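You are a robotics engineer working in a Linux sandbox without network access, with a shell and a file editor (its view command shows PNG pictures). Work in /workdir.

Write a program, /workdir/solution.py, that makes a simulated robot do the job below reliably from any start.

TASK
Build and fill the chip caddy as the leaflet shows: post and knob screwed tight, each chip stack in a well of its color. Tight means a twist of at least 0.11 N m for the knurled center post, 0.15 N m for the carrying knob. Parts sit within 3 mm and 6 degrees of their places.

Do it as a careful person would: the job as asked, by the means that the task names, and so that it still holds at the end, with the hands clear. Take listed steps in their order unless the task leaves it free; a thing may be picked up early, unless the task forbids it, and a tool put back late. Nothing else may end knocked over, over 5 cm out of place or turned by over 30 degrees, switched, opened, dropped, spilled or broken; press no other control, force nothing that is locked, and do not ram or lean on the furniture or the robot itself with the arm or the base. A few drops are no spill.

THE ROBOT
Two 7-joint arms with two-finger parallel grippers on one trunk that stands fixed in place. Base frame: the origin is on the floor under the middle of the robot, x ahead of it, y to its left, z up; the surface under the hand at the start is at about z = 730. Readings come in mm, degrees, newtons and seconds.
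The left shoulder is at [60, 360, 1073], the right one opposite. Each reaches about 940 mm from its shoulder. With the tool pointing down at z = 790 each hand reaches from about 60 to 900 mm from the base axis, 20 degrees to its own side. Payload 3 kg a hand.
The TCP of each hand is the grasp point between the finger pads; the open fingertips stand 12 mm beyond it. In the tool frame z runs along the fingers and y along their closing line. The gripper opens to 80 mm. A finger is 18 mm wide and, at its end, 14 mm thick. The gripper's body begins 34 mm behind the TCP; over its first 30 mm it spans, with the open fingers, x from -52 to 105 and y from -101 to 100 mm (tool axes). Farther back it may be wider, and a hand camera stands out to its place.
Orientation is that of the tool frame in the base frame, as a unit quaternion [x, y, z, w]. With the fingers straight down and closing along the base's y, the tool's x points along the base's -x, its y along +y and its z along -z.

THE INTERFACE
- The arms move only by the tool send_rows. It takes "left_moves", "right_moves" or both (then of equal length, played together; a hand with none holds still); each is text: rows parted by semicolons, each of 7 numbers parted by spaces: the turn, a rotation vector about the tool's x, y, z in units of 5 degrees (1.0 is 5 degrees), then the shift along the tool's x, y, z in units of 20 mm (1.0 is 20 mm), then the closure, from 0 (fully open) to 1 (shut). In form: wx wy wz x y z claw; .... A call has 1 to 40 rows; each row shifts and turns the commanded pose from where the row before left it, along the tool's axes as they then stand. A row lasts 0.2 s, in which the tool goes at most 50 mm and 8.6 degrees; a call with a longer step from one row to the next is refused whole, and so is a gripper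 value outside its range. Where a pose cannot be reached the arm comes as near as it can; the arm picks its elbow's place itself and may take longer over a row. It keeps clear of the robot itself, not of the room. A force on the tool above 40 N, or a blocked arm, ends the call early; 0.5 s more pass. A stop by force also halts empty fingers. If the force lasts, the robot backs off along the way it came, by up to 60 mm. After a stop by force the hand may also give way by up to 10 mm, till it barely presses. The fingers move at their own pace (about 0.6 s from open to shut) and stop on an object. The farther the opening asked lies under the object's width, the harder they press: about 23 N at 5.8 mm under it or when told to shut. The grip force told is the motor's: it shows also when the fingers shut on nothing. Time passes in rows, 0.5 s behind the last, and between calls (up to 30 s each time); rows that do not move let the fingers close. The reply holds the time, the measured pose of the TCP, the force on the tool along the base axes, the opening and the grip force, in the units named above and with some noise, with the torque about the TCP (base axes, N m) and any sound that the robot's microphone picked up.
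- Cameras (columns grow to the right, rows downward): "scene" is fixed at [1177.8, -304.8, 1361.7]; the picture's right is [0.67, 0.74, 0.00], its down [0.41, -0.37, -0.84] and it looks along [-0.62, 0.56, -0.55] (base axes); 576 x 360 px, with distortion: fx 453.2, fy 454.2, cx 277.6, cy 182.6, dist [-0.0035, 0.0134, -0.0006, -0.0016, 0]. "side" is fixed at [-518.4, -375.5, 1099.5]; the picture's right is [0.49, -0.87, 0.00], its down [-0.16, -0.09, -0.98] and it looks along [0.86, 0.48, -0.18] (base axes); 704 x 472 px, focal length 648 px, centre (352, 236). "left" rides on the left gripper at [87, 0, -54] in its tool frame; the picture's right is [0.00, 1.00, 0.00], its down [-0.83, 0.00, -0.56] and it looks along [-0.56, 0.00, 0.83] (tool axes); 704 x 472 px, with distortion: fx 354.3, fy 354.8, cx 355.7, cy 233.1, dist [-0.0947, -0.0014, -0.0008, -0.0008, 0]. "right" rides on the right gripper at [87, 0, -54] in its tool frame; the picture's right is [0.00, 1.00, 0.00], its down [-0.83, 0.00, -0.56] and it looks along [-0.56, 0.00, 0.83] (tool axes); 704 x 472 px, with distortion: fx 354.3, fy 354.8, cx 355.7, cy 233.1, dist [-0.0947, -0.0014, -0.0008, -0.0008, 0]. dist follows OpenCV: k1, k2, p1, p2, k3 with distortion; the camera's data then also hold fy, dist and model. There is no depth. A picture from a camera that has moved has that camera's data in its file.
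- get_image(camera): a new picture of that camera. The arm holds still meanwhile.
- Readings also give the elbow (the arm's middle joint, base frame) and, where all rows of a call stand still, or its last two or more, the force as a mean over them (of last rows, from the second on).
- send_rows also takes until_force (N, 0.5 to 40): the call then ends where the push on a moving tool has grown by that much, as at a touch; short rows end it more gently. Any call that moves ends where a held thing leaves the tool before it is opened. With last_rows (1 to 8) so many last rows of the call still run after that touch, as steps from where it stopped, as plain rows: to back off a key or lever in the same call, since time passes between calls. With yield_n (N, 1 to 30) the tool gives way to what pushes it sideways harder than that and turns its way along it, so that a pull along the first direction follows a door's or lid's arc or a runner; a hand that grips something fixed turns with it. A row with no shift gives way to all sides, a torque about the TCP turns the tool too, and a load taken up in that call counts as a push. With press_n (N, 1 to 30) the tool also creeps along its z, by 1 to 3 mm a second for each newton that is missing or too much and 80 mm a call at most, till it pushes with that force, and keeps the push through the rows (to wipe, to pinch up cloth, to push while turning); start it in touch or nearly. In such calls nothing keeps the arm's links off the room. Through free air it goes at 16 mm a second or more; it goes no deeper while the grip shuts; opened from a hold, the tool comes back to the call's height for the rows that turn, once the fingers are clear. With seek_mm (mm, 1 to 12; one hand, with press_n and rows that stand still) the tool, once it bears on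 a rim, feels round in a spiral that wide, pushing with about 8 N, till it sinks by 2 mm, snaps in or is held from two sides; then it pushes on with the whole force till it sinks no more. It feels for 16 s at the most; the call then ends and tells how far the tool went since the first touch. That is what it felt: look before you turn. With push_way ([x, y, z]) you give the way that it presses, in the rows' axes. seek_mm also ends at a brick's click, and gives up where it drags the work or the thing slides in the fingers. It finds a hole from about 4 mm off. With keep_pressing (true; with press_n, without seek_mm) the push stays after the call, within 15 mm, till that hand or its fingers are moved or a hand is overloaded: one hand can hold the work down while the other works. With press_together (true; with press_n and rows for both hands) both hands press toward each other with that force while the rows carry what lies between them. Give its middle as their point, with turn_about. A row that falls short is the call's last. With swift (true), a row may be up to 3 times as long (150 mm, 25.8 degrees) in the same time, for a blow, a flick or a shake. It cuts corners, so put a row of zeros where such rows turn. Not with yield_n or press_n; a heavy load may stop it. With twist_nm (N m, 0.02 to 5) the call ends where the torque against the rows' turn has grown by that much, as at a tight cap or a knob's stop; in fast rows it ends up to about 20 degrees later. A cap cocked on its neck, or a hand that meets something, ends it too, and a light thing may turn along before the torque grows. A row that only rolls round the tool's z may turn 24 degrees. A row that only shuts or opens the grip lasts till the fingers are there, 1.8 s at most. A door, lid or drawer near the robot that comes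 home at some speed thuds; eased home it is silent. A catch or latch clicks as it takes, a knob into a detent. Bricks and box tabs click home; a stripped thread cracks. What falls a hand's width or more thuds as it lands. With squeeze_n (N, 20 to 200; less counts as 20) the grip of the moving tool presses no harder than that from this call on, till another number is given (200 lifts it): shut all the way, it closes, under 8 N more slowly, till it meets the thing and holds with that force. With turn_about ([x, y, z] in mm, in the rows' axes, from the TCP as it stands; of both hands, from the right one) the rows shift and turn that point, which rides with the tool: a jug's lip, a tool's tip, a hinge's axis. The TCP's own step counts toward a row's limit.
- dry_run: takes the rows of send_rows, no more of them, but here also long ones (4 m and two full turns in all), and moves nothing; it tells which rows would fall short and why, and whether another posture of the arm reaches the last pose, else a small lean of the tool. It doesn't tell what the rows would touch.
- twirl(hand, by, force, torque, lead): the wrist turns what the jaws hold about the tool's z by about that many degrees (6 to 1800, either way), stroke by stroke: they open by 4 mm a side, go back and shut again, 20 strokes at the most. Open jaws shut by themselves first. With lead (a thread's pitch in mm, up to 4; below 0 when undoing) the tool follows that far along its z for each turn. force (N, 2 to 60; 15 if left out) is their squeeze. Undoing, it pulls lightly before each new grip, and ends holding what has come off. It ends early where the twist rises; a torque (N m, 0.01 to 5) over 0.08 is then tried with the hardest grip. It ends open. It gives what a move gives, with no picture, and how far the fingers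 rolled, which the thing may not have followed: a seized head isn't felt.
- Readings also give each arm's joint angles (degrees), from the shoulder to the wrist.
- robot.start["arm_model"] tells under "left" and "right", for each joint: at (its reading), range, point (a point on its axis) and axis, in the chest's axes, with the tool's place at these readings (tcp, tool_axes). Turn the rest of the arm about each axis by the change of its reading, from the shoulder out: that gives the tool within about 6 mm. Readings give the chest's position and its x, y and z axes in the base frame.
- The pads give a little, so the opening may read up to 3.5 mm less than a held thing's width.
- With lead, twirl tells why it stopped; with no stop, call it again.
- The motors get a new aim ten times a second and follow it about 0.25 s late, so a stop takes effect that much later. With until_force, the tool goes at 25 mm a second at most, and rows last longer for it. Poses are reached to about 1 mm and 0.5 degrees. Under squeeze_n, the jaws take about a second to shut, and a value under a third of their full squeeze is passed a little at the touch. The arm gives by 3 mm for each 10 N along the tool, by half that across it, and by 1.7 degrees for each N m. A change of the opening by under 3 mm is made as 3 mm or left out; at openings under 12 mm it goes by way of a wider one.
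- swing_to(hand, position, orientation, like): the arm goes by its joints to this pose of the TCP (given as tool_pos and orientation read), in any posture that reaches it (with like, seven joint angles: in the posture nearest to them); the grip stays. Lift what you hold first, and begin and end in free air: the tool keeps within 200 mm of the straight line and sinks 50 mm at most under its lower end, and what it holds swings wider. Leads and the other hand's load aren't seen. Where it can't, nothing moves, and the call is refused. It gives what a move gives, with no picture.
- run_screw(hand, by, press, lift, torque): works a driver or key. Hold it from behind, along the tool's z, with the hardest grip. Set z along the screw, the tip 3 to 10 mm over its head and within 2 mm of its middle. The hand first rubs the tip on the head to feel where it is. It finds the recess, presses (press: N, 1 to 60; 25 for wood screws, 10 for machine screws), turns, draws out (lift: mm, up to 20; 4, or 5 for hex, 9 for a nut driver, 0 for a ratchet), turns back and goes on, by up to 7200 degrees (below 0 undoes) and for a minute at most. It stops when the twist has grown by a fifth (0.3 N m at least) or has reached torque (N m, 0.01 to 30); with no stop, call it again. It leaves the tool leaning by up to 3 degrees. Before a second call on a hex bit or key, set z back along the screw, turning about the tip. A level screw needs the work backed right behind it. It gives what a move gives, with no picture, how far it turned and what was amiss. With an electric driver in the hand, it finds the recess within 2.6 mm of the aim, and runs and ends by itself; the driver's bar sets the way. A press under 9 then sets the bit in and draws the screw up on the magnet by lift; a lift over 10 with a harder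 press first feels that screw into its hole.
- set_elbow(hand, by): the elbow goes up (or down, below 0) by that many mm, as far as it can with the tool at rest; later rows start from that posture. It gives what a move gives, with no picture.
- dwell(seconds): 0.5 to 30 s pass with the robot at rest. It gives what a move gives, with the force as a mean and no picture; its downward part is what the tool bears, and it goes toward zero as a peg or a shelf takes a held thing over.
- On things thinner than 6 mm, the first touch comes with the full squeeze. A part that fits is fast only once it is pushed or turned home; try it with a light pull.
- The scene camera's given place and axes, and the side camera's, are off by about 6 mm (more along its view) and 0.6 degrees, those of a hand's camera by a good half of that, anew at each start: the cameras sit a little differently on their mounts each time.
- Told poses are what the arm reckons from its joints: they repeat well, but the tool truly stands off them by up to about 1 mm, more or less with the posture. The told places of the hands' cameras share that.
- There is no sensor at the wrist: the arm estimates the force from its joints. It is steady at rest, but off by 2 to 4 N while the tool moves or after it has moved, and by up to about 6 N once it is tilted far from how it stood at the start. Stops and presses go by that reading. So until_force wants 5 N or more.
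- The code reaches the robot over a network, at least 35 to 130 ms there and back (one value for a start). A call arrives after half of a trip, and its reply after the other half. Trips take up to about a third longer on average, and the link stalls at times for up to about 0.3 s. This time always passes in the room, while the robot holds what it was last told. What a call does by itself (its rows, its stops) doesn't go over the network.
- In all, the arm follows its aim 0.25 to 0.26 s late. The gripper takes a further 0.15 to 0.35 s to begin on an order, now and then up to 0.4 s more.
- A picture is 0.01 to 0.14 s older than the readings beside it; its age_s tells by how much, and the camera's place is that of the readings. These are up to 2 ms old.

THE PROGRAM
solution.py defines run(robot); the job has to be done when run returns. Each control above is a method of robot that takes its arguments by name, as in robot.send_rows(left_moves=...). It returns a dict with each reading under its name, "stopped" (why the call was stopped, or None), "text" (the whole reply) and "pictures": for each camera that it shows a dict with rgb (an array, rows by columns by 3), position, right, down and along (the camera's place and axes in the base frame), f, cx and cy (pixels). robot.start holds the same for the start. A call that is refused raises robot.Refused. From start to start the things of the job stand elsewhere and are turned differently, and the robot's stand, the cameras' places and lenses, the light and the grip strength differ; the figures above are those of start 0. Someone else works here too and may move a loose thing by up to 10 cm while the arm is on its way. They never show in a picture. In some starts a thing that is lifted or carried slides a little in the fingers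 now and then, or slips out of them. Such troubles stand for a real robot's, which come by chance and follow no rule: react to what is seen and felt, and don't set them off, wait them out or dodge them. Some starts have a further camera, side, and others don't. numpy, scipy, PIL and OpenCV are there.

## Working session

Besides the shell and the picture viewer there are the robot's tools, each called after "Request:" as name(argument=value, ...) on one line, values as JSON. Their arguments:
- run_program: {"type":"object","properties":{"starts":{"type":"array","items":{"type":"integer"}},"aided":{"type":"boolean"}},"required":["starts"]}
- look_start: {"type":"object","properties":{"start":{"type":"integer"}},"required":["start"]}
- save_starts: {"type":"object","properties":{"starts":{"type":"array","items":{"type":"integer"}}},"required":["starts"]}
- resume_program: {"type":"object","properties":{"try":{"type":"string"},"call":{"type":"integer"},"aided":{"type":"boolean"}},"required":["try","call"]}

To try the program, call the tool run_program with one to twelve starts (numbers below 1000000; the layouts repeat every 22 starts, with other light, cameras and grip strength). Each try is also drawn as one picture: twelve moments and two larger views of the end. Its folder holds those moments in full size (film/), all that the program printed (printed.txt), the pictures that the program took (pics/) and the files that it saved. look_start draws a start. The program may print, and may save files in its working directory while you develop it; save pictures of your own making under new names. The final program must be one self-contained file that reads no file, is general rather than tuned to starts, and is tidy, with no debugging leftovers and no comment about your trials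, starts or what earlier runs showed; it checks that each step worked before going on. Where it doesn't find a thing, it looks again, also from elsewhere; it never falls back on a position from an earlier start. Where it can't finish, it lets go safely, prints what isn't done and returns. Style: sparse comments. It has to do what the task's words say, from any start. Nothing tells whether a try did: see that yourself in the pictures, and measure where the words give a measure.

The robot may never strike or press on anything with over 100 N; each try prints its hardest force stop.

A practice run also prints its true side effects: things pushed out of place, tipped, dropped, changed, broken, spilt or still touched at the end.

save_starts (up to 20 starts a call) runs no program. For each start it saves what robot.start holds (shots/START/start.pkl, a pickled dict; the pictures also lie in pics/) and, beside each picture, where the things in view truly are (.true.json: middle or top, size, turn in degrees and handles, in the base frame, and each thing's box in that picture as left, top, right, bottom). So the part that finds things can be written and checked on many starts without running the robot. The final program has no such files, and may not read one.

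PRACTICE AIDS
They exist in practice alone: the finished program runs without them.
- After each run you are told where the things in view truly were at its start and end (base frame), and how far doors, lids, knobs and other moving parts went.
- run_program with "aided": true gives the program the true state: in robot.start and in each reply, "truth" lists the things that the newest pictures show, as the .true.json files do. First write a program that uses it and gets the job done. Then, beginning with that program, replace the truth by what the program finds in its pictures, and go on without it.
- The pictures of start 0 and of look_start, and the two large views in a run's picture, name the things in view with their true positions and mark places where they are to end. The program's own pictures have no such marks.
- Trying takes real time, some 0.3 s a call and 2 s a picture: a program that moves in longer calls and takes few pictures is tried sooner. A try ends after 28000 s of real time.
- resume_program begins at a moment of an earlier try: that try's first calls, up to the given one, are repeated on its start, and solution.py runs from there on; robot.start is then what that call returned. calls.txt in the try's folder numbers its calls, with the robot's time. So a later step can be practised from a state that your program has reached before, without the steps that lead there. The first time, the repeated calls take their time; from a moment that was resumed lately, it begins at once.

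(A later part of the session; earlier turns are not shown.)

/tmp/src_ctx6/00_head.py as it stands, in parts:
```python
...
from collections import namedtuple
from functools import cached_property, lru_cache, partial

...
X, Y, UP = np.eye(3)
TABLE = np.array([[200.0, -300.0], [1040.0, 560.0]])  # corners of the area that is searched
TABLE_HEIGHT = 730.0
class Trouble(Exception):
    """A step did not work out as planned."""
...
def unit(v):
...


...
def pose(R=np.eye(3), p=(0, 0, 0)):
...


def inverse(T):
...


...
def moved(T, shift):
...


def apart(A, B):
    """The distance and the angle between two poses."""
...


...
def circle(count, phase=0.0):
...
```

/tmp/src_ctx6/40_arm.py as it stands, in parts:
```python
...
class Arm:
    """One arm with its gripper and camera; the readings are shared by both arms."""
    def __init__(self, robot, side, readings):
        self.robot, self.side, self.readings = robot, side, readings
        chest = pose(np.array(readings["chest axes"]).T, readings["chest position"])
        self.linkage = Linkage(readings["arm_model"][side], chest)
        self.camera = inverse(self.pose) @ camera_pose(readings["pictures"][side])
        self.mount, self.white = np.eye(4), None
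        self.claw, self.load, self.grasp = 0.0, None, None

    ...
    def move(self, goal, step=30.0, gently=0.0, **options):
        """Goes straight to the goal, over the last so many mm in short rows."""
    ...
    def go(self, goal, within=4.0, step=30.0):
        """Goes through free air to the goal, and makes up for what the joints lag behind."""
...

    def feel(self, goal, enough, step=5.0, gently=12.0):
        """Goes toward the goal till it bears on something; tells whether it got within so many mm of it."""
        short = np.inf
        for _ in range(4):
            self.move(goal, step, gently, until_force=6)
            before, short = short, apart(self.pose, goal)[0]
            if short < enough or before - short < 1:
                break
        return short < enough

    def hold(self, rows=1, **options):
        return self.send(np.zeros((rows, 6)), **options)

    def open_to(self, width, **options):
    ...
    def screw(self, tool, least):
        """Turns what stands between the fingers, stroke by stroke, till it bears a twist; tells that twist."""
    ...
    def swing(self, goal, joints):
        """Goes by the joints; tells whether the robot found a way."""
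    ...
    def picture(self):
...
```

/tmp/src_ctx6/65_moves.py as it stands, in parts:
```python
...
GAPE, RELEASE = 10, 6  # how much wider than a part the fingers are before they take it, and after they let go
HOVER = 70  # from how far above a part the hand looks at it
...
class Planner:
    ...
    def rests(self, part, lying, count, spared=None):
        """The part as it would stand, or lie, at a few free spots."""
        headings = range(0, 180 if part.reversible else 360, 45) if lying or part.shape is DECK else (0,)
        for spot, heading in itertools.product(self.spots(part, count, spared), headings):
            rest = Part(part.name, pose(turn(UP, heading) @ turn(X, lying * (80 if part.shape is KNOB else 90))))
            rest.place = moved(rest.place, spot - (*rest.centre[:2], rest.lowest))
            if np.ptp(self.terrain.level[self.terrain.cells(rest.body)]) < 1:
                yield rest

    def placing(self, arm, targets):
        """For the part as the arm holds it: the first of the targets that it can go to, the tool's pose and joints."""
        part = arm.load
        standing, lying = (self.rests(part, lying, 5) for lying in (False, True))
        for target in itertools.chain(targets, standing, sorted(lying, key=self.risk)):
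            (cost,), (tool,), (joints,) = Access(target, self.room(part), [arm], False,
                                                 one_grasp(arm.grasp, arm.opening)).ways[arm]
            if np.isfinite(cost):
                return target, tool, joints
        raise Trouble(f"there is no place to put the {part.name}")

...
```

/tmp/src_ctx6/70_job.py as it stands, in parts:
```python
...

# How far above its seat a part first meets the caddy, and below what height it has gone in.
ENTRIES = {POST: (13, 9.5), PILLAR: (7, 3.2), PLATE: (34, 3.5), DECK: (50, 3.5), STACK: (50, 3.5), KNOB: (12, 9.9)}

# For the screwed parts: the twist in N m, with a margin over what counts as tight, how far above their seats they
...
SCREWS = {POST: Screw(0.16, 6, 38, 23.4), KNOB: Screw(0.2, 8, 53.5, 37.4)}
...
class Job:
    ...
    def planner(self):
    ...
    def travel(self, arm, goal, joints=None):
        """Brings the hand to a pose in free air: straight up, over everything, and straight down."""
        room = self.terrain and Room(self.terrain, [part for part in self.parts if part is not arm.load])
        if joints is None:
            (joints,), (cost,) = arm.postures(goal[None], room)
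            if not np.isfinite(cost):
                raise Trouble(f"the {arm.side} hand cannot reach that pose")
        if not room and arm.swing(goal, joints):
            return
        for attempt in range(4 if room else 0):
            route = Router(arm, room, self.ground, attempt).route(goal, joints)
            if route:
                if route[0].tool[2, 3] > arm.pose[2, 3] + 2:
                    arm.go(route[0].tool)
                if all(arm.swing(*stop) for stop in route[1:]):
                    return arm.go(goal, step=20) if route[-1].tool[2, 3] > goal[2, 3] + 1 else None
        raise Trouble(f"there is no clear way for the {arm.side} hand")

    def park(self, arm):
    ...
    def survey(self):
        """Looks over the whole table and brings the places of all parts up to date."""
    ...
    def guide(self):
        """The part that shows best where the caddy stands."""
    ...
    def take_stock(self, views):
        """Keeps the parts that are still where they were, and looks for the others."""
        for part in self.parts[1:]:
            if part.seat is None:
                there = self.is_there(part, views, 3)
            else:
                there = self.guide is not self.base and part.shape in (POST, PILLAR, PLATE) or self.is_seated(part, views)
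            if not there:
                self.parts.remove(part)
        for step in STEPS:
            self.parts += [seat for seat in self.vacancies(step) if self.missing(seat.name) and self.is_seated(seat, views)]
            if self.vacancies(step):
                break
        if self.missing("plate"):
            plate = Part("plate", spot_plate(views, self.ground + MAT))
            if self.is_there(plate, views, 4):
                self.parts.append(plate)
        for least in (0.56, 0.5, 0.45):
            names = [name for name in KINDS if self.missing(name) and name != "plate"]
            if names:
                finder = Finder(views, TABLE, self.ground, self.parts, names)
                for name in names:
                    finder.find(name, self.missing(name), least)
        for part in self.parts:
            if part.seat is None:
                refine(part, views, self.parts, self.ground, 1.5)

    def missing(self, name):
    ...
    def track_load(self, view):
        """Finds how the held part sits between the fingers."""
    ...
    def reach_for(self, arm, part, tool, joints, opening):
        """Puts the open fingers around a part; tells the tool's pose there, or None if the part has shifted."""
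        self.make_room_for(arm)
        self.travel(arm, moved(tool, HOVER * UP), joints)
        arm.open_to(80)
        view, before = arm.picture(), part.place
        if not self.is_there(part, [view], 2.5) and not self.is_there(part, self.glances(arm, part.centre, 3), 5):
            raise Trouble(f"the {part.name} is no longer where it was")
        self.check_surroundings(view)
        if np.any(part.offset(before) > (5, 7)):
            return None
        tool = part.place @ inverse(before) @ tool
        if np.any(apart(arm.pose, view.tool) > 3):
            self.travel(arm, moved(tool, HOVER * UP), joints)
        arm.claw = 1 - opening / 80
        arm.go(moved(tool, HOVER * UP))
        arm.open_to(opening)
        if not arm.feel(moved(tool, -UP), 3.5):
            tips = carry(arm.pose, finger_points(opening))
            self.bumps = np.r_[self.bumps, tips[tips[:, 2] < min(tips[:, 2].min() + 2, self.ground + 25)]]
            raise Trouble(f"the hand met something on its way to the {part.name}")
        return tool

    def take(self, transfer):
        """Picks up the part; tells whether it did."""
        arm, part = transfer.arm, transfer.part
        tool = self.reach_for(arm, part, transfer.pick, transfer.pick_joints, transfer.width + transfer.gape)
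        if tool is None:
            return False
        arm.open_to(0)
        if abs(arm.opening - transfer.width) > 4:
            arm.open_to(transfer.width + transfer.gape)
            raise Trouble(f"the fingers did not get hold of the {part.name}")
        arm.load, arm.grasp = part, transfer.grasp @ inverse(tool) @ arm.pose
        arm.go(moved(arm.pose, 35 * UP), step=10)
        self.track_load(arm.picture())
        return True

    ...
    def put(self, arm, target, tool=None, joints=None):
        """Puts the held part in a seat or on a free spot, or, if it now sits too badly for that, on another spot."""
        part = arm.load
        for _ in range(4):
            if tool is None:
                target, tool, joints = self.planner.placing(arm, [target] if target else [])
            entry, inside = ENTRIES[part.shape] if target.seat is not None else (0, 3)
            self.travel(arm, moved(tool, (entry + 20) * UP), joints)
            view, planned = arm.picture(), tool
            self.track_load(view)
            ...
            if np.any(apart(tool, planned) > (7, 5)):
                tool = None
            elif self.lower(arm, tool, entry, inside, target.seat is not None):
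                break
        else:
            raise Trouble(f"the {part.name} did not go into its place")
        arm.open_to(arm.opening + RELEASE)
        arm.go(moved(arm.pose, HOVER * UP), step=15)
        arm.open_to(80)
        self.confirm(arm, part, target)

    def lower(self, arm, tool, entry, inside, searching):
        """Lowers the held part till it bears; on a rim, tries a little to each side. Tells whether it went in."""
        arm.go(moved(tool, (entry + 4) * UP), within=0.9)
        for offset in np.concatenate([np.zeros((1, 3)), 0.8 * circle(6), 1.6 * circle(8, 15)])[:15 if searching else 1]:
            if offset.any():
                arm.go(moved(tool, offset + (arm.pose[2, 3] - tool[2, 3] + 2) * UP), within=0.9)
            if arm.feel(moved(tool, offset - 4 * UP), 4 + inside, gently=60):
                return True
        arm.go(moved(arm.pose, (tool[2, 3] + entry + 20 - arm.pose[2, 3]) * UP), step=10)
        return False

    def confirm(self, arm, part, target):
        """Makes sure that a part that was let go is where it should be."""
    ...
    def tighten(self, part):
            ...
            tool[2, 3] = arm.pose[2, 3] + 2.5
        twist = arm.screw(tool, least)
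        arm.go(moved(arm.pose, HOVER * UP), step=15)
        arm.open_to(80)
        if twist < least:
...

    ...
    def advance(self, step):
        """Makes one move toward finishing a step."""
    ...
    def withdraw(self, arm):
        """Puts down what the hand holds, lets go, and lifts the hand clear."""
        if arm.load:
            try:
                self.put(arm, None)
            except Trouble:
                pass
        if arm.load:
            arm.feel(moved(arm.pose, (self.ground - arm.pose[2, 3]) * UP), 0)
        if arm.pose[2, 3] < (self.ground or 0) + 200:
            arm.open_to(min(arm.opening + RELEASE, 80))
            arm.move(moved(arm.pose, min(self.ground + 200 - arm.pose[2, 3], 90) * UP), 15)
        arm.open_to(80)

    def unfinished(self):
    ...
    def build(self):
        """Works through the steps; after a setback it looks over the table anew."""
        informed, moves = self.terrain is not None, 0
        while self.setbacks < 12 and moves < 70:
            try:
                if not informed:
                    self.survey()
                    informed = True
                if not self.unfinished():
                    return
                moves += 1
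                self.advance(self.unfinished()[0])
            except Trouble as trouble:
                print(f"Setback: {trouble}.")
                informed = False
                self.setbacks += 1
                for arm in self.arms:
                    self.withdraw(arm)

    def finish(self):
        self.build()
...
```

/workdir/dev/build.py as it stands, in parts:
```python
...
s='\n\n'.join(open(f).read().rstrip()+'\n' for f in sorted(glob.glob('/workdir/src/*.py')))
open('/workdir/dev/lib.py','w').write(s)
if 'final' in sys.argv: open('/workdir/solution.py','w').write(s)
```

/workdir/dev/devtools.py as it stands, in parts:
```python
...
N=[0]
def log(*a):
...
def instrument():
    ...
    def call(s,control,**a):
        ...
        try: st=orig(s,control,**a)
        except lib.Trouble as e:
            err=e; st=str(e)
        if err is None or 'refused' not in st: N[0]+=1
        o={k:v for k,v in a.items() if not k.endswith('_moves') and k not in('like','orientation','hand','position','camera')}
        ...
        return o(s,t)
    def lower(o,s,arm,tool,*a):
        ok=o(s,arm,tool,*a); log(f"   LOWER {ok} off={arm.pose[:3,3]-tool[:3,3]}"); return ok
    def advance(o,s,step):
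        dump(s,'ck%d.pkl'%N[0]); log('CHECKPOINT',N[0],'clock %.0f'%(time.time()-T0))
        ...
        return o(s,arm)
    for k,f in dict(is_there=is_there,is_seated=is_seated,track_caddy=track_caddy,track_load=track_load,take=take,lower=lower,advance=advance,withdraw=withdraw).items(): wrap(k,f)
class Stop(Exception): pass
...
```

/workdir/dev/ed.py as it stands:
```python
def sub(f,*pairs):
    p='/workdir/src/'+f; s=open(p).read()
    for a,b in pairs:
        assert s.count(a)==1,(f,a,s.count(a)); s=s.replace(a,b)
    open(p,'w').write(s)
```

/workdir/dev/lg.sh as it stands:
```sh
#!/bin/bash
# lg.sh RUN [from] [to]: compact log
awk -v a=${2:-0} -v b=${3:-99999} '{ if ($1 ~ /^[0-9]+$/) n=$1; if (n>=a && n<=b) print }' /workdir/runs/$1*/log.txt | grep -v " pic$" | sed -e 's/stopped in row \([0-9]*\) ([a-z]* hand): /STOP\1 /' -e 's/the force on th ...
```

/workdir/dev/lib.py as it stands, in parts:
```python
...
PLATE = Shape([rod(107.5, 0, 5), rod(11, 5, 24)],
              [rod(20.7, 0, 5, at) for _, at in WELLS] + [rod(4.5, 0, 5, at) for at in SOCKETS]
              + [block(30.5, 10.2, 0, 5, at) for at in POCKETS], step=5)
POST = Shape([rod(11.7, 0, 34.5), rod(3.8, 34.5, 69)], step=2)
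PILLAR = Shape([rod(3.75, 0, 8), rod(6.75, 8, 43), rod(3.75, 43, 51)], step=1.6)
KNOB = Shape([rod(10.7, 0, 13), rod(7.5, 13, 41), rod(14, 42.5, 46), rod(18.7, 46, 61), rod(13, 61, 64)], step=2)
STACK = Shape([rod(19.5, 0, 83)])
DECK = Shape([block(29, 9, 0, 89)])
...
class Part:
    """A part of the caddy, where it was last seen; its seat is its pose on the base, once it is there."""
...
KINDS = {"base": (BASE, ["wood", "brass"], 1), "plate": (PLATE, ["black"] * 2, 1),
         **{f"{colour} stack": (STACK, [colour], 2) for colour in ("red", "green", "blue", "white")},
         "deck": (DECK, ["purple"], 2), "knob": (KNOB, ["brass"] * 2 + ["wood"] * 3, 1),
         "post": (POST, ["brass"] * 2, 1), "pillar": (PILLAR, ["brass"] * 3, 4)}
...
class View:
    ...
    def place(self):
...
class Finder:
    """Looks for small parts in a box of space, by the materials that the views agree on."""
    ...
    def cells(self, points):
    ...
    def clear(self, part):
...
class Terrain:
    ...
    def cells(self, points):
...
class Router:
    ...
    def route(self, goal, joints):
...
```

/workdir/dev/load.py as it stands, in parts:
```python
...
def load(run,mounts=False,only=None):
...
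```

```bash
cd /workdir; cat > /tmp/low.py <<'E'
import re,sys,glob,numpy as np
for d in sys.argv[1:]:
    L=open(d+'/log.txt').read().split('\n'); seq=[]; name=''
    for l in L:
        if l.startswith('TAKE'): name=' '.join(l.split()[1:3]).split('[')[0]+' '+re.search(r'lean\S+ h\S+',l).group(0)+(' seat' if 'seat' in l else ' spot')
        if l.startswith('   load'): seq=[]; q=l.split()[-0:]; q=re.search(r'q(\S+)',l).group(1)
        m=re.search(r'p=\[([^\]]*)\]',l)
        if m and 'until_force' in l: seq.append(np.array(m.group(1).split(),float))
        if 'LOWER' in l:
            off=np.array(re.search(r'off=\[([^\]]*)\]',l).group(1).split(),float)
            ok='True' in l
            hs=[s[2]-seq[-1][2]+off[2] for s in seq] if ok else [s[2] for s in seq]
            print(d[-2:],name,'q'+q,ok,off[:2],' '.join('%.1f'%h for h in hs[:14]),len(hs))
E
python3 /tmp/low.py runs/029_start4*
```

```text
45 post  lean-90 h47 spot q0.86 True [-0.1  0.1] -0.8 1
45 post  lean75 h47 seat q0.27 True [-0.3 -0.1] -1.3 1
45 post  lean-82 h12 spot q0.84 False [-0.  -0.8] 759.9 759.8 2
45 post  lean-82 h12 spot q0.85 False [-0.4 -0.9] 760.3 760.2 2
45 post  lean-82 h12 spot q0.84 True [-0.1  0.2] 3.4 -0.1 2
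45 post  lean76 h58 seat q0.18 True [ 0.6 -0. ] -0.4 1
45 post  lean0 h58 seat q0.81 True [-0.6  0.4] 6.2 1
45 pillar  lean15 h37 seat q0.68 True [0.2 0. ] 0.3 1
45 pillar  lean0 h34 seat q0.88 True [0.5 0.1] 0.1 1
45 pillar  lean0 h37 seat q0.76 True [0.1 0.5] 0.8 1
45 pillar  lean58 h25 seat q0.87 True [-1.6 -2.2] 9.2 9.2 9.3 9.3 9.2 9.2 9.1 9.0 8.9 8.9 8.2 8.3 9.1 9.2 25
45 plate  lean0 h16 seat q0.74 True [0.1 0.1] 22.6 0.7 2
45 deck  lean-0 h75 seat q0.91 False [ 1.4 -1.3] 879.7 879.7 879.6 879.6 879.9 879.8 879.7 879.6 879.6 879.6 879.8 879.8 880.0 879.9 30
45 deck  lean-0 h75 seat q0.90 True [0.1 3. ] 48.1 48.1 48.3 48.2 48.2 48.2 48.1 48.1 48.1 48.0 48.2 48.2 48.2 48.2 17
45 deck  lean-0 h80 seat q0.84 True [0.2 0.5] 0.3 1
45 red stack lean0 h76 seat q0.84 True [ 0.4 -0.2] 1.1 1
45 white stack lean0 h70 seat q0.88 True [0.  0.3] 10.9 11.0 11.0 10.9 10.2 1.0 6
45 white stack lean0 h70 seat q0.78 True [-0.5  0.5] 1.5 1
45 red stack lean0 h76 seat q0.74 True [-0.  -0.9] 0.3 1
45 blue stack lean0 h76 seat q0.67 True [0.1 0.3] 0.9 1
45 blue stack lean0 h76 seat q0.81 True [0.5 0.7] 10.0 10.1 10.3 10.4 1.1 5
45 green stack lean0 h76 seat q0.83 True [0.7 1.4] 10.1 10.0 10.8 10.8 1.1 5
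45 green stack lean15 h76 seat q0.80 True [0.2 0.6] 1.6 1
45 knob  lean-100 h54 spot q0.86 True [ 0.2 -0.1] -0.5 1
45 knob  lean-30 h51 seat q0.69 True [-0.7  1. ] 10.6 8.7 2
46 post  lean-15 h47 seat q0.73 True [ 0.1 -0.2] 4.8 1
46 pillar  lean0 h34 seat q0.81 True [0.3 0.7] 5.7 5.4 6.4 6.2 -0.2 5
46 pillar  lean0 h34 seat q0.90 True [0.4 0.2] 5.5 -0.1 2
46 pillar  lean0 h34 seat q0.78 True [-0.1  0.6] -0.1 1
46 pillar  lean100 h34 spot q0.83 True [-0.4 -0.6] -0.3 1
46 pillar  lean64 h34 spot q0.83 True [0.1 0.2] -0.9 1
46 pillar  lean0 h34 seat q0.81 True [ 0.8 -0.2] -0.1 1
46 plate  lean0 h16 seat q0.73 True [0.3 0.4] 0.2 1
46 deck  lean0 h75 seat q0.89 True [ 0.1 -0.2] -1.2 1
46 deck  lean0 h80 seat q0.88 True [-0.3  0.4] 50.0 -1.1 2
46 red stack lean0 h70 seat q0.74 True [ 0.2 -0.4] 0.4 1
46 white stack lean-15 h76 seat q0.78 True [0.1 0.4] 10.2 10.3 10.0 9.7 0.2 5
46 red stack lean15 h70 seat q0.79 True [-0.3  1.1] 49.6 8.6 8.6 9.1 9.0 -0.9 6
46 white stack lean-52 h70 seat q0.75 True [0.7 1.5] 9.8 9.8 9.7 9.7 9.6 9.5 9.6 9.6 10.3 9.8 9.6 9.6 9.8 9.5 18
46 green stack lean0 h76 seat q0.81 True [0.8 0.1] 10.0 10.1 -0.1 3
46 blue stack lean0 h76 seat q0.82 True [-0.1  2. ] 0.5 1
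46 blue stack lean0 h70 seat q0.77 True [-0.2  0.7] 0.5 1
46 green stack lean25 h70 seat q0.80 True [0.6 0.3] 9.3 9.2 8.6 -0.5 4
46 knob  lean-30 h51 seat q0.59 True [0.4 1.5] 10.5 10.5 6.8 3
47 pillar  lean0 h34 spot q0.91 True [ 0.3 -0.3] -0.6 1
47 post  lean-90 h18 spot q0.91 False [2.1 0.4] 759.2 759.0 2
47 post  lean-90 h18 spot q0.81 False [-0.1  0.6] 759.7 759.8 2
47 post  lean64 h58 seat q0.89 True [1.  1.1] 1.3 1
47 pillar  lean0 h25 seat q0.82 True [ 0.6 -0.3] -1.0 1
47 pillar  lean0 h37 seat q0.80 True [0.8 0.5] -0.4 1
47 pillar  lean70 h34 seat q0.85 True [-0.3  0.2] 4.5 -1.6 2
47 pillar  lean52 h37 seat q0.94 True [-0.1  0.1] 0.3 1
47 plate  lean0 h16 seat q0.80 True [ 0.8 -0.2] 0.1 1
47 deck  lean0 h80 seat q0.92 True [ 0.5 -0.7] -0.7 1
47 deck  lean0 h80 seat q0.72 True [0.8 1.3] 2.6 1
47 red stack lean0 h76 seat q0.87 True [-0.3  0.1] 0.3 1
47 red stack lean15 h70 seat q0.75 True [-0.   0.6] -0.4 1
47 white stack lean15 h70 seat q0.83 True [-0.3  1.2] 0.9 1
47 white stack lean58 h76 seat q0.93 True [-0.2  0.2] 7.3 1.6 2
47 green stack lean0 h76 seat q0.75 True [0.9 0.7] -1.3 1
47 blue stack lean30 h64 seat q0.84 True [ 1.1 -0.1] 10.5 10.4 0.7 3
47 blue stack lean0 h64 seat q0.71 True [-0.5  0. ] 0.7 1
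47 green stack lean25 h76 seat q0.75 True [ 0.9 -1.2] 49.9 9.6 9.6 9.5 9.4 9.4 9.5 9.5 9.5 9.4 9.3 9.4 9.4 -0.2 14
48 post  lean75 h58 seat q0.00 True [-0.1  0.5] 13.1 6.2 2
48 pillar  lean0 h34 seat q0.89 True [-0.4 -0.6] 2.2 1
48 pillar  lean0 h34 seat q0.82 True [ 0.1 -0.7] -0.1 1
48 white stack lean0 h76 spot q0.77 True [1.2 0.1] 0.0 1
48 pillar  lean58 h37 seat q0.91 True [-0.   0.4] 6.0 6.2 7.6 7.6 5.8 -0.1 6
48 pillar  lean-100 h37 spot q0.86 True [0.3 0.3] 0.0 1
48 pillar  lean64 h34 spot q0.71 True [0.9 0.2] 0.0 1
48 pillar  lean0 h34 seat q0.85 True [ 0.6 -0.1] -0.1 1
48 plate  lean0 h16 seat q0.80 True [-0.  -0.2] 0.3 1
48 deck  lean0 h75 seat q0.90 True [ 0.4 -0.3] -1.3 1
48 deck  lean0 h68 seat q0.91 True [-0.1 -0.3] -0.7 1
48 white stack lean0 h70 seat q0.87 True [ 0.8 -0.3] 9.9 9.7 1.3 3
48 red stack lean0 h70 seat q0.81 True [-0.4  0.7] 9.9 10.1 10.2 10.2 10.7 10.7 9.1 0.7 8
48 white stack lean0 h70 seat q0.92 True [-0.4  0.1] 9.7 0.8 2
48 red stack lean-64 h64 spot q0.81 True [0.3 0. ] -0.5 1
48 red stack lean0 h70 seat q0.79 True [-0.4 -0.7] 0.4 1
48 blue stack lean0 h76 seat q0.81 True [ 0.7 -0.7] 0.2 1
48 green stack lean0 h76 seat q0.85 True [-0.1 -0.7] 9.8 0.6 2
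48 blue stack lean0 h76 seat q0.85 True [ 0.4 -0.7] 0.9 1
48 green stack lean15 h76 seat q0.83 True [0.4 0.2] 0.1 1
```

```bash
cd /workdir; cat > /tmp/e2.py <<'E'
import sys; sys.path.insert(0,'/workdir/dev')
from ed import sub
sub('40_arm.py',('''    def feel(self, goal, enough, step=5.0, gently=12.0):
        """Goes toward the goal till it bears on something; tells whether it got within so many mm of it."""
        short = np.inf
        for _ in range(4):
            self.move(goal, step, gently, until_force=6)
            before, short = short, apart(self.pose, goal)[0]
            if short < enough or before - short < 1:
                break
        return short < enough
''','''    def feel(self, goal, enough, gently=12.0, short=np.inf):
        """Goes toward the goal till it is near enough, or stops no nearer than before; tells how far short it is."""
        for _ in range(5):
            self.move(goal, 5, gently, until_force=6)
            before, short = short, apart(self.pose, goal)[0]
            if short < enough or before - short < 0.55:
                break
        return short

    def rise(self, by, step=12.0):
        self.go(moved(self.pose, by * UP), step=step)

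    def touch_down(self, tool, start, enough, last=np.inf):
        """Comes down on a pose from so high above it till something bears; tells how high above it that is."""
        climb = tool[2, 3] + start - self.pose[2, 3]
        if climb > 3.5:
            self.rise(climb)
        self.go(moved(tool, start * UP), within=0.9)
        return self.feel(moved(tool, -10 * UP), enough + 10, max(start - 10, 24), last + 10) - 10
'''),
("self.claw, self.load, self.grasp = 0.0, None, None","self.claw, self.load, self.grasp, self.origin = 0.0, None, None, None"))
sub('65_moves.py',('''            if np.ptp(self.terrain.level[self.terrain.cells(rest.body)]) < 1:
''','''            under = self.terrain.cells(rest.body)
            if np.ptp(self.terrain.level[under]) < 1 and self.terrain.room[under].min() > 5:
'''),
("itertools.chain(targets, standing, sorted(lying, key=self.risk)):","itertools.chain(targets, standing, sorted(lying, key=self.risk), [Part(part.name, arm.origin)]):"))
sub('70_job.py',('''# How far above its seat a part first meets the caddy, and below what height it has gone in.
ENTRIES = {POST: (13, 9.5), PILLAR: (7, 3.2), PLATE: (34, 3.5), DECK: (50, 3.5), STACK: (50, 3.5), KNOB: (12, 9.9)}
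''','''# The heights above its seat at which a part can catch on a rim, and below what height it has gone in.
ENTRIES = {POST: ([13], 9.5), PILLAR: ([6], 3.2), PLATE: ([32, 8], 3.5), DECK: ([49.5, 8], 3.5),
           STACK: ([50, 9.5], 3.5), KNOB: ([11.3], 9.9)}
SLIDE = 24  # how far a part may have slid down in the fingers unseen

# Where to feel for a hole: first close by, then farther out.
SEARCHES = [np.r_[0.8 * circle(6), 1.6 * circle(8, 15)], np.r_[1.2 * circle(6, 30), 2.1 * circle(10), 3 * circle(14)]]
'''),
('''                    arm.go(route[0].tool)
                if all(arm.swing(*stop) for stop in route[1:]):
                    return arm.go(goal, step=20) if route[-1].tool[2, 3] > goal[2, 3] + 1 else None
''','''                    arm.go(route[0].tool, step=step)
                if all(arm.swing(*stop) for stop in route[1:]):
                    return arm.go(goal, step=step) if route[-1].tool[2, 3] > goal[2, 3] + 1 else None
'''),
('''        for attempt in range(4 if room else 0):
''','''        step = 14 if arm.load else 24
        for attempt in range(4 if room else 0):
'''),
("        if not arm.feel(moved(tool, -UP), 3.5):\n","        if arm.feel(moved(tool, -UP), 3.5) > 3.5:\n"),
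('''        arm.load, arm.grasp = part, transfer.grasp @ inverse(tool) @ arm.pose
        arm.go(moved(arm.pose, 35 * UP), step=10)
''','''        arm.load, arm.grasp, arm.origin = part, transfer.grasp @ inverse(tool) @ arm.pose, part.place
        arm.rise(35, 10)
'''),
('''        for _ in range(4):
            if tool is None:
                target, tool, joints = self.planner.placing(arm, [target] if target else [])
            entry, inside = ENTRIES[part.shape] if target.seat is not None else (0, 3)
            self.travel(arm, moved(tool, (entry + 20) * UP), joints)
            view, planned = arm.picture(), tool
            self.track_load(view)
            if target.seat is not None:
''','''        tries = 0
        for _ in range(4):
            if tool is None:
                target, tool, joints = self.planner.placing(arm, [target] if target else [])
            seated = target.seat is not None
            self.travel(arm, moved(tool, (seated * ENTRIES[part.shape][0][0] + SLIDE) * UP), joints)
            view, planned = arm.picture(), tool
            self.track_load(view)
            if seated:
'''),
('''                tool = None
            elif self.lower(arm, tool, entry, inside, target.seat is not None):
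                break
        else:
            raise Trouble(f"the {part.name} did not go into its place")
        arm.open_to(arm.opening + RELEASE)
        arm.go(moved(arm.pose, HOVER * UP), step=15)
        arm.open_to(80)
        self.confirm(arm, part, target)
''','''                tool = None
            elif self.insert(arm, tool, tries) if seated else arm.touch_down(tool, SLIDE, 3) < SLIDE - 2:
                arm.open_to(arm.opening + RELEASE)
                arm.rise(HOVER, 15)
                arm.open_to(80)
                return self.confirm(arm, part, target)
            elif tries:
                break
            else:
                tries += 1
        raise Trouble(f"the {part.name} did not go into its place")
'''),
('''    def lower(self, arm, tool, entry, inside, searching):
        """Lowers the held part till it bears; on a rim, tries a little to each side. Tells whether it went in."""
        arm.go(moved(tool, (entry + 4) * UP), within=0.9)
        for offset in np.concatenate([np.zeros((1, 3)), 0.8 * circle(6), 1.6 * circle(8, 15)])[:15 if searching else 1]:
            if offset.any():
                arm.go(moved(tool, offset + (arm.pose[2, 3] - tool[2, 3] + 2) * UP), within=0.9)
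            if arm.feel(moved(tool, offset - 4 * UP), 4 + inside, gently=60):
                return True
        arm.go(moved(arm.pose, (tool[2, 3] + entry + 20 - arm.pose[2, 3]) * UP), step=10)
        return False
''','''    def insert(self, arm, tool, tries):
        """Lowers the held part into its seat; on a rim, tries a little to each side. Tells whether it went in."""
        rims, inside = ENTRIES[arm.load.shape]
        top, unsure = rims[0], tries > 0 or arm.load.shape in SCREWS
        height = SLIDE if unsure else arm.touch_down(tool, top + SLIDE, inside)
        if unsure or height > inside and np.abs(np.subtract(rims, height)).min() > 2:
            # The rim beside the hole tells how far the part has slid along its axis.
            beside = moved(tool, 6 * unit(tool[:3, 1] * (1, 1, 0)))
            tool = moved(tool, (arm.touch_down(beside, top + min(height + 3, SLIDE), 0) - top) * UP)
            height = arm.touch_down(tool, top + 3, inside)
        for offset in SEARCHES[tries]:
            if height > inside:
                height = arm.touch_down(moved(tool, offset), height + 2, inside, height)
        if height > inside:
            arm.rise(top + SLIDE - height)
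        return height <= inside
'''),
('''        twist = arm.screw(tool, least)
        arm.go(moved(arm.pose, HOVER * UP), step=15)
''','''        twist = arm.screw(tool, least)
        arm.rise(HOVER, 15)
'''),
('''        for least in (0.56, 0.5, 0.45):
            names = [name for name in KINDS if self.missing(name) and name != "plate"]
            if names:
                finder = Finder(views, TABLE, self.ground, self.parts, names)
''','''
        # What is not on the table may have fallen on the plate, or on what stands in it.
        zones = [(TABLE, self.ground)]
        if self.guide is not self.base:
            x, y, z = self.guide.place[:3, 3]
            zones += [(np.add.outer((-150, 150), (x, y)), z + rise) for rise in (-4, 25)]
        for least, (box, ground) in itertools.product((0.56, 0.5, 0.45), zones):
            names = [name for name in KINDS if self.missing(name) and name != "plate"]
            if names:
                finder = Finder(views, box, ground, self.parts, names)
'''),
('''        if arm.load:
            try:
                self.put(arm, None)
            except Trouble:
                pass
        if arm.load:
            arm.feel(moved(arm.pose, (self.ground - arm.pose[2, 3]) * UP), 0)
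        if arm.pose[2, 3] < (self.ground or 0) + 200:
            arm.open_to(min(arm.opening + RELEASE, 80))
            arm.move(moved(arm.pose, min(self.ground + 200 - arm.pose[2, 3], 90) * UP), 15)
        arm.open_to(80)
''','''        with suppress(Trouble):
            if arm.load:
                self.put(arm, None)
        with suppress(Trouble):
            if arm.load:
                arm.feel(moved(arm.pose, (self.ground - arm.pose[2, 3]) * UP), 0)
        with suppress(Trouble):
            if arm.pose[2, 3] < TABLE_HEIGHT + 200:
                arm.open_to(min(arm.opening + RELEASE, 80))
                arm.move(moved(arm.pose, min(TABLE_HEIGHT + 200 - arm.pose[2, 3], 90) * UP), 15)
            arm.open_to(80)
'''),
('''        informed, moves = self.terrain is not None, 0
        while self.setbacks < 12 and moves < 70:
            try:
                if not informed:
                    self.survey()
                    informed = True
                if not self.unfinished():
                    return
                moves += 1
                self.advance(self.unfinished()[0])
            except Trouble as trouble:
                print(f"Setback: {trouble}.")
                informed = False
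                self.setbacks += 1
''','''        informed, moves, in_a_row = self.terrain is not None, 0, 0
        while self.setbacks < 14 and in_a_row < 5 and moves < 70:
            try:
                if not informed:
                    self.survey()
                    informed = True
                if not self.unfinished():
                    return
                moves += 1
                self.advance(self.unfinished()[0])
                in_a_row = 0
            except (Trouble, ValueError) as trouble:
                print(f"Setback: {trouble}.")
                informed, in_a_row = False, in_a_row + 1
                self.setbacks += 1
'''),
('''        for arm in self.arms:
            self.park(arm)
''','''        for arm in self.arms:
            with suppress(Trouble):
                self.park(arm)
'''))
sub('00_head.py',("from functools import","from contextlib import suppress\nfrom functools import"))
E
python3 /tmp/e2.py; python3 dev/build.py; grep -n "feel(" src/*.py
```

```text
src/40_arm.py:98:    def feel(self, goal, enough, gently=12.0, short=np.inf):
src/40_arm.py:116:        return self.feel(moved(tool, -10 * UP), enough + 10, max(start - 10, 24), last + 10) - 10
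src/70_job.py:286:        if arm.feel(moved(tool, -UP), 3.5) > 3.5:
src/70_job.py:388:            arm.feel(moved(tool, -11 * UP), 0)
src/70_job.py:423:                arm.feel(moved(arm.pose, (self.ground - arm.pose[2, 3]) * UP), 0)
```

```bash
cd /workdir; grep -n "LOWER" runs/029_start46/log.txt | head -14; W=150 dev/lg.sh 029_start46 380 402
```

```text
72:   LOWER True off=[ 0.1 -0.2  4.8]
171:   LOWER True off=[ 0.3  0.7 -0.2]
199:   LOWER True off=[ 0.4  0.2 -0.1]
232:   LOWER True off=[-0.1  0.6 -0.1]
262:   LOWER True off=[-0.4 -0.6 -0.3]
288:   LOWER True off=[ 0.1  0.2 -0.9]
318:   LOWER True off=[ 0.8 -0.2 -0.1]
346:   LOWER True off=[0.3 0.4 0.2]
372:   LOWER True off=[ 0.1 -0.2 -1.2]
401:   LOWER True off=[-0.3  0.4 -1.1]
429:   LOWER True off=[ 0.2 -0.4  0.4]
463:   LOWER True off=[0.1 0.4 0.2]
497:   LOWER True off=[-0.3  1.1 -0.9]
557:   LOWER True off=[ 0.7  1.5 -0.2]
 380 l n1 t665 p=[532.7 98.8 824.3] F=[1.3, -1.4, 0.0] w=45.1/0.0 (4s)
 381 l n5 t667 p=[532.5 98.4 894.4] F=[1.1, -1.0, -1.4] w=45.1/0.1 (1s)
 382 l n1 t668 p=[532.4 98.3 894.4] F=[1.0, -1.0, -1.3] w=80.0/0.0 (1s)
 caddy plate True q0.66 col0.73 c=[588.1 153.5 808.4] tilt0.2 moved=[-0.1 0.2 -0.2] 0.4deg err=
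 seated red stack True q0.91 col0.72 c=[533. 98.6 794.7] tilt0.9 moved=[-0.2 1.1 2.2] 0.9deg err=
CHECKPOINT 383 clock 1252
TAKE white stack [ 608.3 -150.5 750.4] tilt90 left cost4.9 lean-52 h70 tilts 38/52 -> seat [509.9 152.5 792.6]
 384 l swing n0 t677 p=[ 610.3 -120. 856.2] F=[0.3, -0.7, -0.3] w=80.0/0.1 (7s)
 385 l n2 t678 p=[ 610.3 -119.7 822.6] F=[0.0, -1.6, 0.3] w=80.0/0.1 (1s)
 there white stack True q0.87 col0.88 c=[ 607.9 -150.7 750.4] tilt90.0 moved=[-0.4 -0.2 0. ] 0.3deg err=
 387 l n1 t679 p=[ 609.9 -120. 823.7] F=[0.7, -0.6, -0.6] w=49.0/0.0 (1s)
 388 l n20 U t684 p=[ 610.2 -120.7 752.1] F=[0.8, -1.4, -0.9] w=49.0/0.0 (3s)
 389 l n1 t685 p=[ 610.2 -120.8 752.1] F=[1.1, -0.5, -1.3] w=38.1/21.8 (1s)
 390 l n4 t687 p=[ 609.4 -120.9 787.1] F=[0.5, -1.0, -4.0] w=38.1/22.2 (2s)
 load white stack True q0.84 col0.75 c=[ 607.2 -150.9 784.5] tilt90.3 moved=[ 0.1 -0.1 -0.7] 0.7deg err=
 392 l n5 t689 p=[ 609.7 -121. 910.8] F=[1.7, -0.8, -2.9] w=38.1/22.2 (3s)
 392 l swing n0 t689 p=[ 609.7 -121. 910.8] F=[1.7, -0.8, -2.9] w=38.1/22.2 swing_to was refused: it found no way there; nothing moved (1s)
 392 l swing n0 t689 p=[ 609.7 -121. 910.8] F=[1.7, -0.8, -2.9] w=38.1/22.2 swing_to was refused: it found no way there; nothing moved (1s)
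 393 l n6 t691 p=[ 609.4 -120.5 1060.8] F=[1.2, -2.0, -4.0] w=38.1/21.7 (3s)
 394 l swing n0 t693 p=[ 561.3 16.8 1084.7] F=[1.3, -0.6, -1.9] w=38.1/21.4 (3s)
 395 l swing n0 t698 p=[ 508.5 154.4 1060.8] F=[1.4, -1.0, -3.6] w=38.1/22.0 (8s)
 396 l n9 t700 p=[509.5 155.9 893.6] F=[0.3, -1.3, -3.2] w=38.1/21.8 (4s)
 load white stack True q0.75 col0.20 c=[510. 153.8 863.4] tilt0.3 moved=[-0.3 -0. 0. ] 0.1deg err=
 caddy plate True q0.73 col0.49 c=[587.6 154.1 808.5] tilt0.2 moved=[-0.5 0.6 0.1] 0.3deg err=
 398 l n1 t701 p=[508.7 154.9 876.8] F=[2.1, -1.3, -2.8] w=38.1/21.8 (2s)
 399 l n37 U t708 p=[509.3 154.4 832.5] F=[0.3, -1.6, -2.8] w=38.1/22.1 STOP30 touch (22s)
 400 l n9 U t709 p=[508.8 154.5 832.5] F=[0.2, -0.1, 0.0] w=38.1/21.7 STOP3 touch (4s)
 401 l n1 t710 p=[509.4 154.4 833.7] F=[0.6, 1.0, -3.7] w=38.1/22.0 (3s)
 402 l n1 t711 p=[509.2 154.5 835.3] F=[1.6, 1.4, -2.2] w=38.1/21.5 (3s)
```

```bash
cd /workdir; cat > /tmp/e3.py <<'E'
import sys; sys.path.insert(0,'/workdir/dev')
from ed import sub
sub('40_arm.py',("        if climb > 3.5:\n","        if climb > 2.5:\n"),
("enough + 10, max(start - 10, 24), last + 10) - 10","enough + 10, np.inf, last + 10) - 10"))
s=open('/workdir/dev/devtools.py').read()
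s=s.replace('''    def lower(o,s,arm,tool,*a):
        ok=o(s,arm,tool,*a); log(f"   LOWER {ok} off={arm.pose[:3,3]-tool[:3,3]}"); return ok
''','''    td=lib.Arm.touch_down; H=[]
    def touch_down(s,*a):
        h=td(s,*a); H.append(h); log(f"   touch {h:.1f}"); return h
    lib.Arm.touch_down=touch_down
    def insert(o,s,arm,tool,*a):
        H.clear(); ok=o(s,arm,tool,*a); log(f"   LOWER {ok} off={arm.pose[:3,3]-tool[:3,3]} {np.array(H)}"); return ok
''').replace('lower=lower','insert=insert')
s=s.replace('''        except lib.Trouble as e:
            log('TROUBLE',e,[f.name for f in traceback.extract_tb(e.__traceback__) if 'lib' in f.filename]); raise
''','''        except (lib.Trouble,ValueError) as e:
            log('TROUBLE',e,[(f.name,f.lineno) for f in traceback.extract_tb(e.__traceback__) if 'lib' in f.filename]); raise
    def survey(o,s):
        try: o(s); log('SURVEY',N[0],'missing',[n for n in lib.KINDS if s.missing(n)],'seated',sum(p.seat is not None for p in s.parts))
        except (lib.Trouble,ValueError) as e:
            log('TROUBLE survey',e,[(f.name,f.lineno) for f in traceback.extract_tb(e.__traceback__) if 'lib' in f.filename]); raise
''').replace('advance=advance,','advance=advance,survey=survey,')
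open('/workdir/dev/devtools.py','w').write(s)
E
python3 /tmp/e3.py; python3 dev/build.py; cat dev/t_find.py; cat dev/t_plan.py | head -60
```

```text
from load import *
from lib import *
import time
NM={'brass pillar':'pillar','purple card deck':'deck','guide plate':'plate','caddy base':'base'}
res={}
for s in [int(a) for a in sys.argv[1:] if a!='-v'] or STARTS:
    vs,arms,T=survey(s); t=time.time()
    g=T[2,3]-29; base=Part('base',T); plate=Part('plate',spot_plate(vs,T[2,3]-20)); refine(plate,vs,[base],g,3); known=[base,plate]
    t0=time.time()-t; passes=0
    for least in (0.56,0.5,0.45):
        miss={n:k[2]-sum(p.name==n for p in known) for n,k in KINDS.items()}; miss={n:c for n,c in miss.items() if c}
        if not miss: break
        F=Finder(vs,TABLE,g,known,miss); passes+=1
        for n,c in miss.items(): F.find(n,c,least)
    for p in known[2:]: refine(p,vs,known,g,1.5)
    t1=time.time()-t; ter=Terrain(vs,g,known); print('passes',passes,end=' ')
    im=heat(ter.fixed,720,1000); im=(im*(1-0.6*(np.minimum(ter.litter,1)*(ter.fixed<745))[...,None])).astype(np.uint8); im[ter.room>25]//=2; im[ter.room>25]+=100
    for p in known: im[ter.cells(carry(p.place,p.shape.edges[:,:3]))]=255
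    save(im[80:560,180:700][::-1,::-1],'t%d'%s); pickle.dump(ter,open('/workdir/dev/ter%d.pkl'%s,'wb'))
    tr=truth(s); line=''
    for p in known[1:]:
        c=[np.array(x['centre'])-p.centre for x in tr if NM.get(x['name'],x['name'].replace(' chip',''))==p.name]
        e=min(np.linalg.norm(x) for x in c) if c else -1
        if e>3 or p.quality<0.6: line+=' %s:%.1f/%.2f/%.0f'%(p.name[:3],e,p.quality,p.tilt)
    print(s,len(known),'t %.1f %.1f %.1f'%(t0,t1,time.time()-t),line)
    res[s]=[(p.name,p.place) for p in known]
    save(tile([overlay(v,[(p.shape,p.place) for p in known],col=(0,255,255)) for v in (vs[4],vs[9],vs[11],vs[-2])],2),'f%d'%s)
    pickle.dump(res[s],open('/workdir/dev/found%d.pkl'%s,'wb'))

from load import *
from lib import *
import time
def arms_of(s):
    st=pickle.load(open('/workdir/shots/%d/start.pkl'%(s%22),'rb')); return [Arm(None,x,st) for x in('left','right')]
def desc(t):
    g=t.grasp; return '%s c%.1f lean%.0f h%.0f tilts %.0f/%.0f'%(t.arm.side[0],t.cost,angle_about(Y,-UP,g[:3,2]) if abs(g[1,2])<.01 else angle(-UP,g[:3,2]),(g@[0,0,3.5,1])[2],angle(t.pick[:3,2],-UP),angle(t.put[:3,2],-UP))
def world(s):
    parts=[Part(*p) for p in pickle.load(open('/workdir/dev/found%d.pkl'%s,'rb'))]
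    return parts,pickle.load(open('/workdir/dev/ter%d.pkl'%s,'rb')),arms_of(s)
if __name__=='__main__':
  for s in [int(a) for a in sys.argv[1:]] or STARTS:
    parts,ter,arms=world(s); T=parts[0].place; parts[0].seat=np.eye(4); print('==',s)
    st=lambda *k:[(c+' stack',pose(p=a-8.4*UP)) for c,a in WELLS if c in k]
    steps=[[('post',pose(p=(0,0,5)))],[('pillar',pose(p=a-8*UP)) for a in SOCKETS],[('plate',pose(p=35*UP))],[('deck',pose(p=a-8.4*UP)) for a in POCKETS],st('red','white'),st('blue','green'),[('knob',pose(p=63*UP))]]
    t=time.time(); line=''
    for step in steps:
        seats=[Part(n,T@l,l) for n,l in step]; n=0
        while seats and n<12:
            n+=1; t0=time.time()
            cand=[p for p in parts if p.seat is None and any(p.name==x.name for x in seats)]
            try: x=Planner(ter,parts,arms,0).next_move(cand,seats)
            except Trouble as e:
                print('   FAIL',e,[p.centre.round() for p in cand]); parts=[p for p in parts if p not in cand]; break
            if x.cost>6 or x.target.seat is None: print('  ',x.part.name,x.part.centre.round(),'t%.0f'%x.part.tilt,desc(x),'->','seat' if x.target.seat is not None else '%s t%.0f'%(x.target.centre.round(),x.target.tilt),'%.0fs'%(time.time()-t0))
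            else: line+=' %s:%.1f%s'%(x.part.name[:3],x.cost,x.arm.side[0])
            with open('/tmp/joints.txt','a') as f: print(s,x.part.name[:3],*x.pick_joints.round(),*x.put_joints.round(),file=f)
            x.part.place=x.target.place; x.part.seat=x.target.seat
            if x.target in seats: seats.remove(x.target)
    print('  ',line,'%.0fs'%(time.time()-t),flush=True)
```

```bash
cd /workdir/dev; export OMP_NUM_THREADS=1 OPENBLAS_NUM_THREADS=1; (python3 t_find.py 36 41 37 39 40 > /tmp/f1.txt 2>&1; python3 t_plan.py 36 41 37 >> /tmp/f1.txt 2>&1) & (python3 t_find.py 26 28 30 34 42 > /tmp/f2.txt 2>&1;  python3 t_plan.py 39 40 28 >> /tmp/f2.txt 2>&1); wait; cat /tmp/f1.txt /tmp/f2.txt
```

```text
passes 1 36 18 t 2.6 16.5 21.3 
passes 1 41 18 t 2.8 17.5 22.4  blu:148.6/0.60/91
passes 1 37 18 t 2.2 17.2 22.0  dec:10.1/0.71/78
passes 1 39 18 t 2.5 18.0 23.0 
passes 1 40 18 t 2.5 17.1 21.7  pos:-1.0/0.57/90
== 36
   post [635. -39. 751.] t90 l c12.0 lean82 h58 tilts 24/82 -> seat 5s
   pillar [843. -21. 765.] t0 r c13.8 lean58 h34 tilts 58/58 -> seat 6s
   white stack [915. 223. 763.] t109 l c4.7 lean-82 h54 tilts 27/8 -> [344.  24. 759.] t90 14s
   white stack [344.  24. 759.] t90 r c6.6 lean-45 h76 tilts 45/45 -> seat 0s
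   blue stack [809. 361. 774.] t45 l c6.6 lean70 h42 tilts 25/70 -> [404.  24. 781.] t0 7s
   knob [522. -44. 749.] t91 r c6.9 lean-45 h54 tilts 46/45 -> seat 0s
    pil:0.7l pil:1.5l pil:1.5l pla:1.4l dec:3.1r dec:3.6l whi:1.5l red:2.4l red:2.4l blu:1.4l gre:1.9l gre:4.1l blu:1.4l 40s
== 41
   post [701.  26. 752.] t90 r c10.7 lean58 h34 tilts 32/58 -> seat 2s
   pillar [699. -67. 738.] t90 l c7.0 lean-100 h34 tilts 10/10 -> [524.  60. 747.] t90 11s
   pillar [524.  60. 747.] t90 r c8.5 lean70 h37 tilts 20/70 -> seat 6s
   white stack [843. 251. 781.] t0 l c2.5 lean15 h70 tilts 15/15 -> [548.  36. 781.] t0 12s
   red stack [825. 149. 781.] t0 l c2.3 lean-15 h54 tilts 15/15 -> [284. -84. 772.] t0 10s
   deck [319. 348. 746.] t86 r c8.9 lean64 h75 tilts 23/64 -> [428.  36. 784.] t0 5s
   blue stack [ 636. -102.  750.] t90 l c4.6 lean-52 h64 tilts 38/52 -> [404.  24. 781.] t0 10s
   FAIL there is no way to bring the blue stack to its place [array([953., 232., 754.])]
    pil:0.8l pil:0.8l pil:4.5l pla:1.3l dec:2.8r dec:0.5l whi:0.6l red:0.6l red:1.2l whi:1.6l gre:1.3l gre:2.5l blu:1.1l kno:4.2l 66s
== 37
   post [563.  22. 751.] t90 l c6.1 lean75 h58 tilts 15/75 -> seat 0s
   pillar [536. -64. 737.] t90 r c8.4 lean64 h37 tilts 26/64 -> seat 3s
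   deck [279. 385. 749.] t78 r c5.9 lean52 h80 tilts 26/52 -> [392.  36. 784.] t0 5s
   green stack [ 691. -107.  750.] t90 r c6.1 lean-45 h64 tilts 45/45 -> seat 0s
   blue stack [857. 383. 750.] t90 l c8.8 lean-64 h76 tilts 27/64 -> [344.  24. 781.] t0 12s
    pil:1.3l pil:3.1l pil:4.6l pla:1.4l dec:3.1r dec:0.6l red:1.4l whi:1.5l red:2.3l whi:2.5l gre:1.3l blu:2.0l blu:1.5l kno:3.7l 30s
passes 1 26 18 t 2.6 16.6 21.4 
passes 2 28 18 t 2.8 22.4 27.3  gre:2.6/0.59/0 whi:2.7/0.55/0
passes 2 30 18 t 2.6 22.8 27.8  gre:2.7/0.60/0 blu:3.3/0.67/0 pos:-1.0/0.58/99
passes 1 34 18 t 2.4 18.2 23.2 
passes 1 42 18 t 2.2 15.9 20.4 
== 39
   post [613.  62. 751.] t90 l c8.2 lean-38 h58 tilts 52/38 -> seat 3s
   pillar [688. -15. 737.] t90 l c8.8 lean70 h37 tilts 20/70 -> seat 1s
   deck [308. 402. 745.] t86 r c10.5 lean52 h68 tilts 34/52 -> seat 5s
   blue stack [928. 376. 749.] t90 l c10.9 lean64 h64 tilts 26/64 -> seat 8s
    pil:0.6l pil:1.2l pil:2.2l pla:1.6l dec:2.9l red:1.1l whi:1.6l whi:1.7l red:2.2l gre:1.3l blu:1.3l gre:4.7l kno:3.4l 25s
== 40
   post [591. -54. 751.] t90 l c5.3 lean90 h12 tilts 0/0 -> [524.  24. 751.] t90 12s
   post [524.  24. 751.] t90 l c7.0 lean75 h47 tilts 15/75 -> seat 0s
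   pillar [ 807. -111.  737.] t90 r c10.9 lean64 h30 tilts 26/64 -> seat 6s
   pillar [ 525. -110.  738.] t87 r c12.1 lean64 h37 tilts 29/64 -> [ 428. -132.  756.] t0 9s
   green stack [824.  27. 781.] t0 l c3.3 lean-15 h70 tilts 15/15 -> [ 476. -132.  772.] t0 8s
   deck [315. 289. 782.] t17 r c4.6 lean-25 h68 tilts 8/25 -> [368. -12. 784.] t0 5s
   blue stack [841. 267. 781.] t0 l c6.8 lean25 h76 tilts 25/25 -> seat 5s
   green stack [ 675. -149.  750.] t90 r c8.8 lean-45 h76 tilts 45/45 -> seat 8s
   knob [578. -22. 760.] t93 l c2.8 lean-82 h27 tilts 11/2 -> [428. -12. 756.] t80 6s
    pil:1.1l pil:1.3l pil:5.2r pla:1.3l dec:1.4l dec:0.5l red:1.2l whi:1.5l whi:2.3l red:2.5l gre:1.0l blu:2.6l kno:3.0l 70s
== 28
   white stack [750.  76. 781.] t0 l c1.5 lean0 h64 tilts 0/0 -> [284. -84. 772.] t0 10s
   post [724.  21. 751.] t90 l c11.2 lean90 h58 tilts 0/90 -> seat 10s
   pillar [595. -61. 737.] t90 r c10.6 lean64 h37 tilts 26/64 -> seat 4s
   pillar [656. -62. 737.] t90 r c10.6 lean70 h37 tilts 20/70 -> seat 1s
   knob [807.  20. 756.] t80 l c4.7 lean115 h54 tilts 35/35 -> [404.  24. 756.] t80 6s
    pil:0.9l pil:3.0l pla:1.3l dec:2.5l dec:2.6l whi:0.5l red:1.3l whi:1.9l red:2.7l gre:1.4l blu:2.1l blu:2.2l gre:5.1l kno:2.8l 39s
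```

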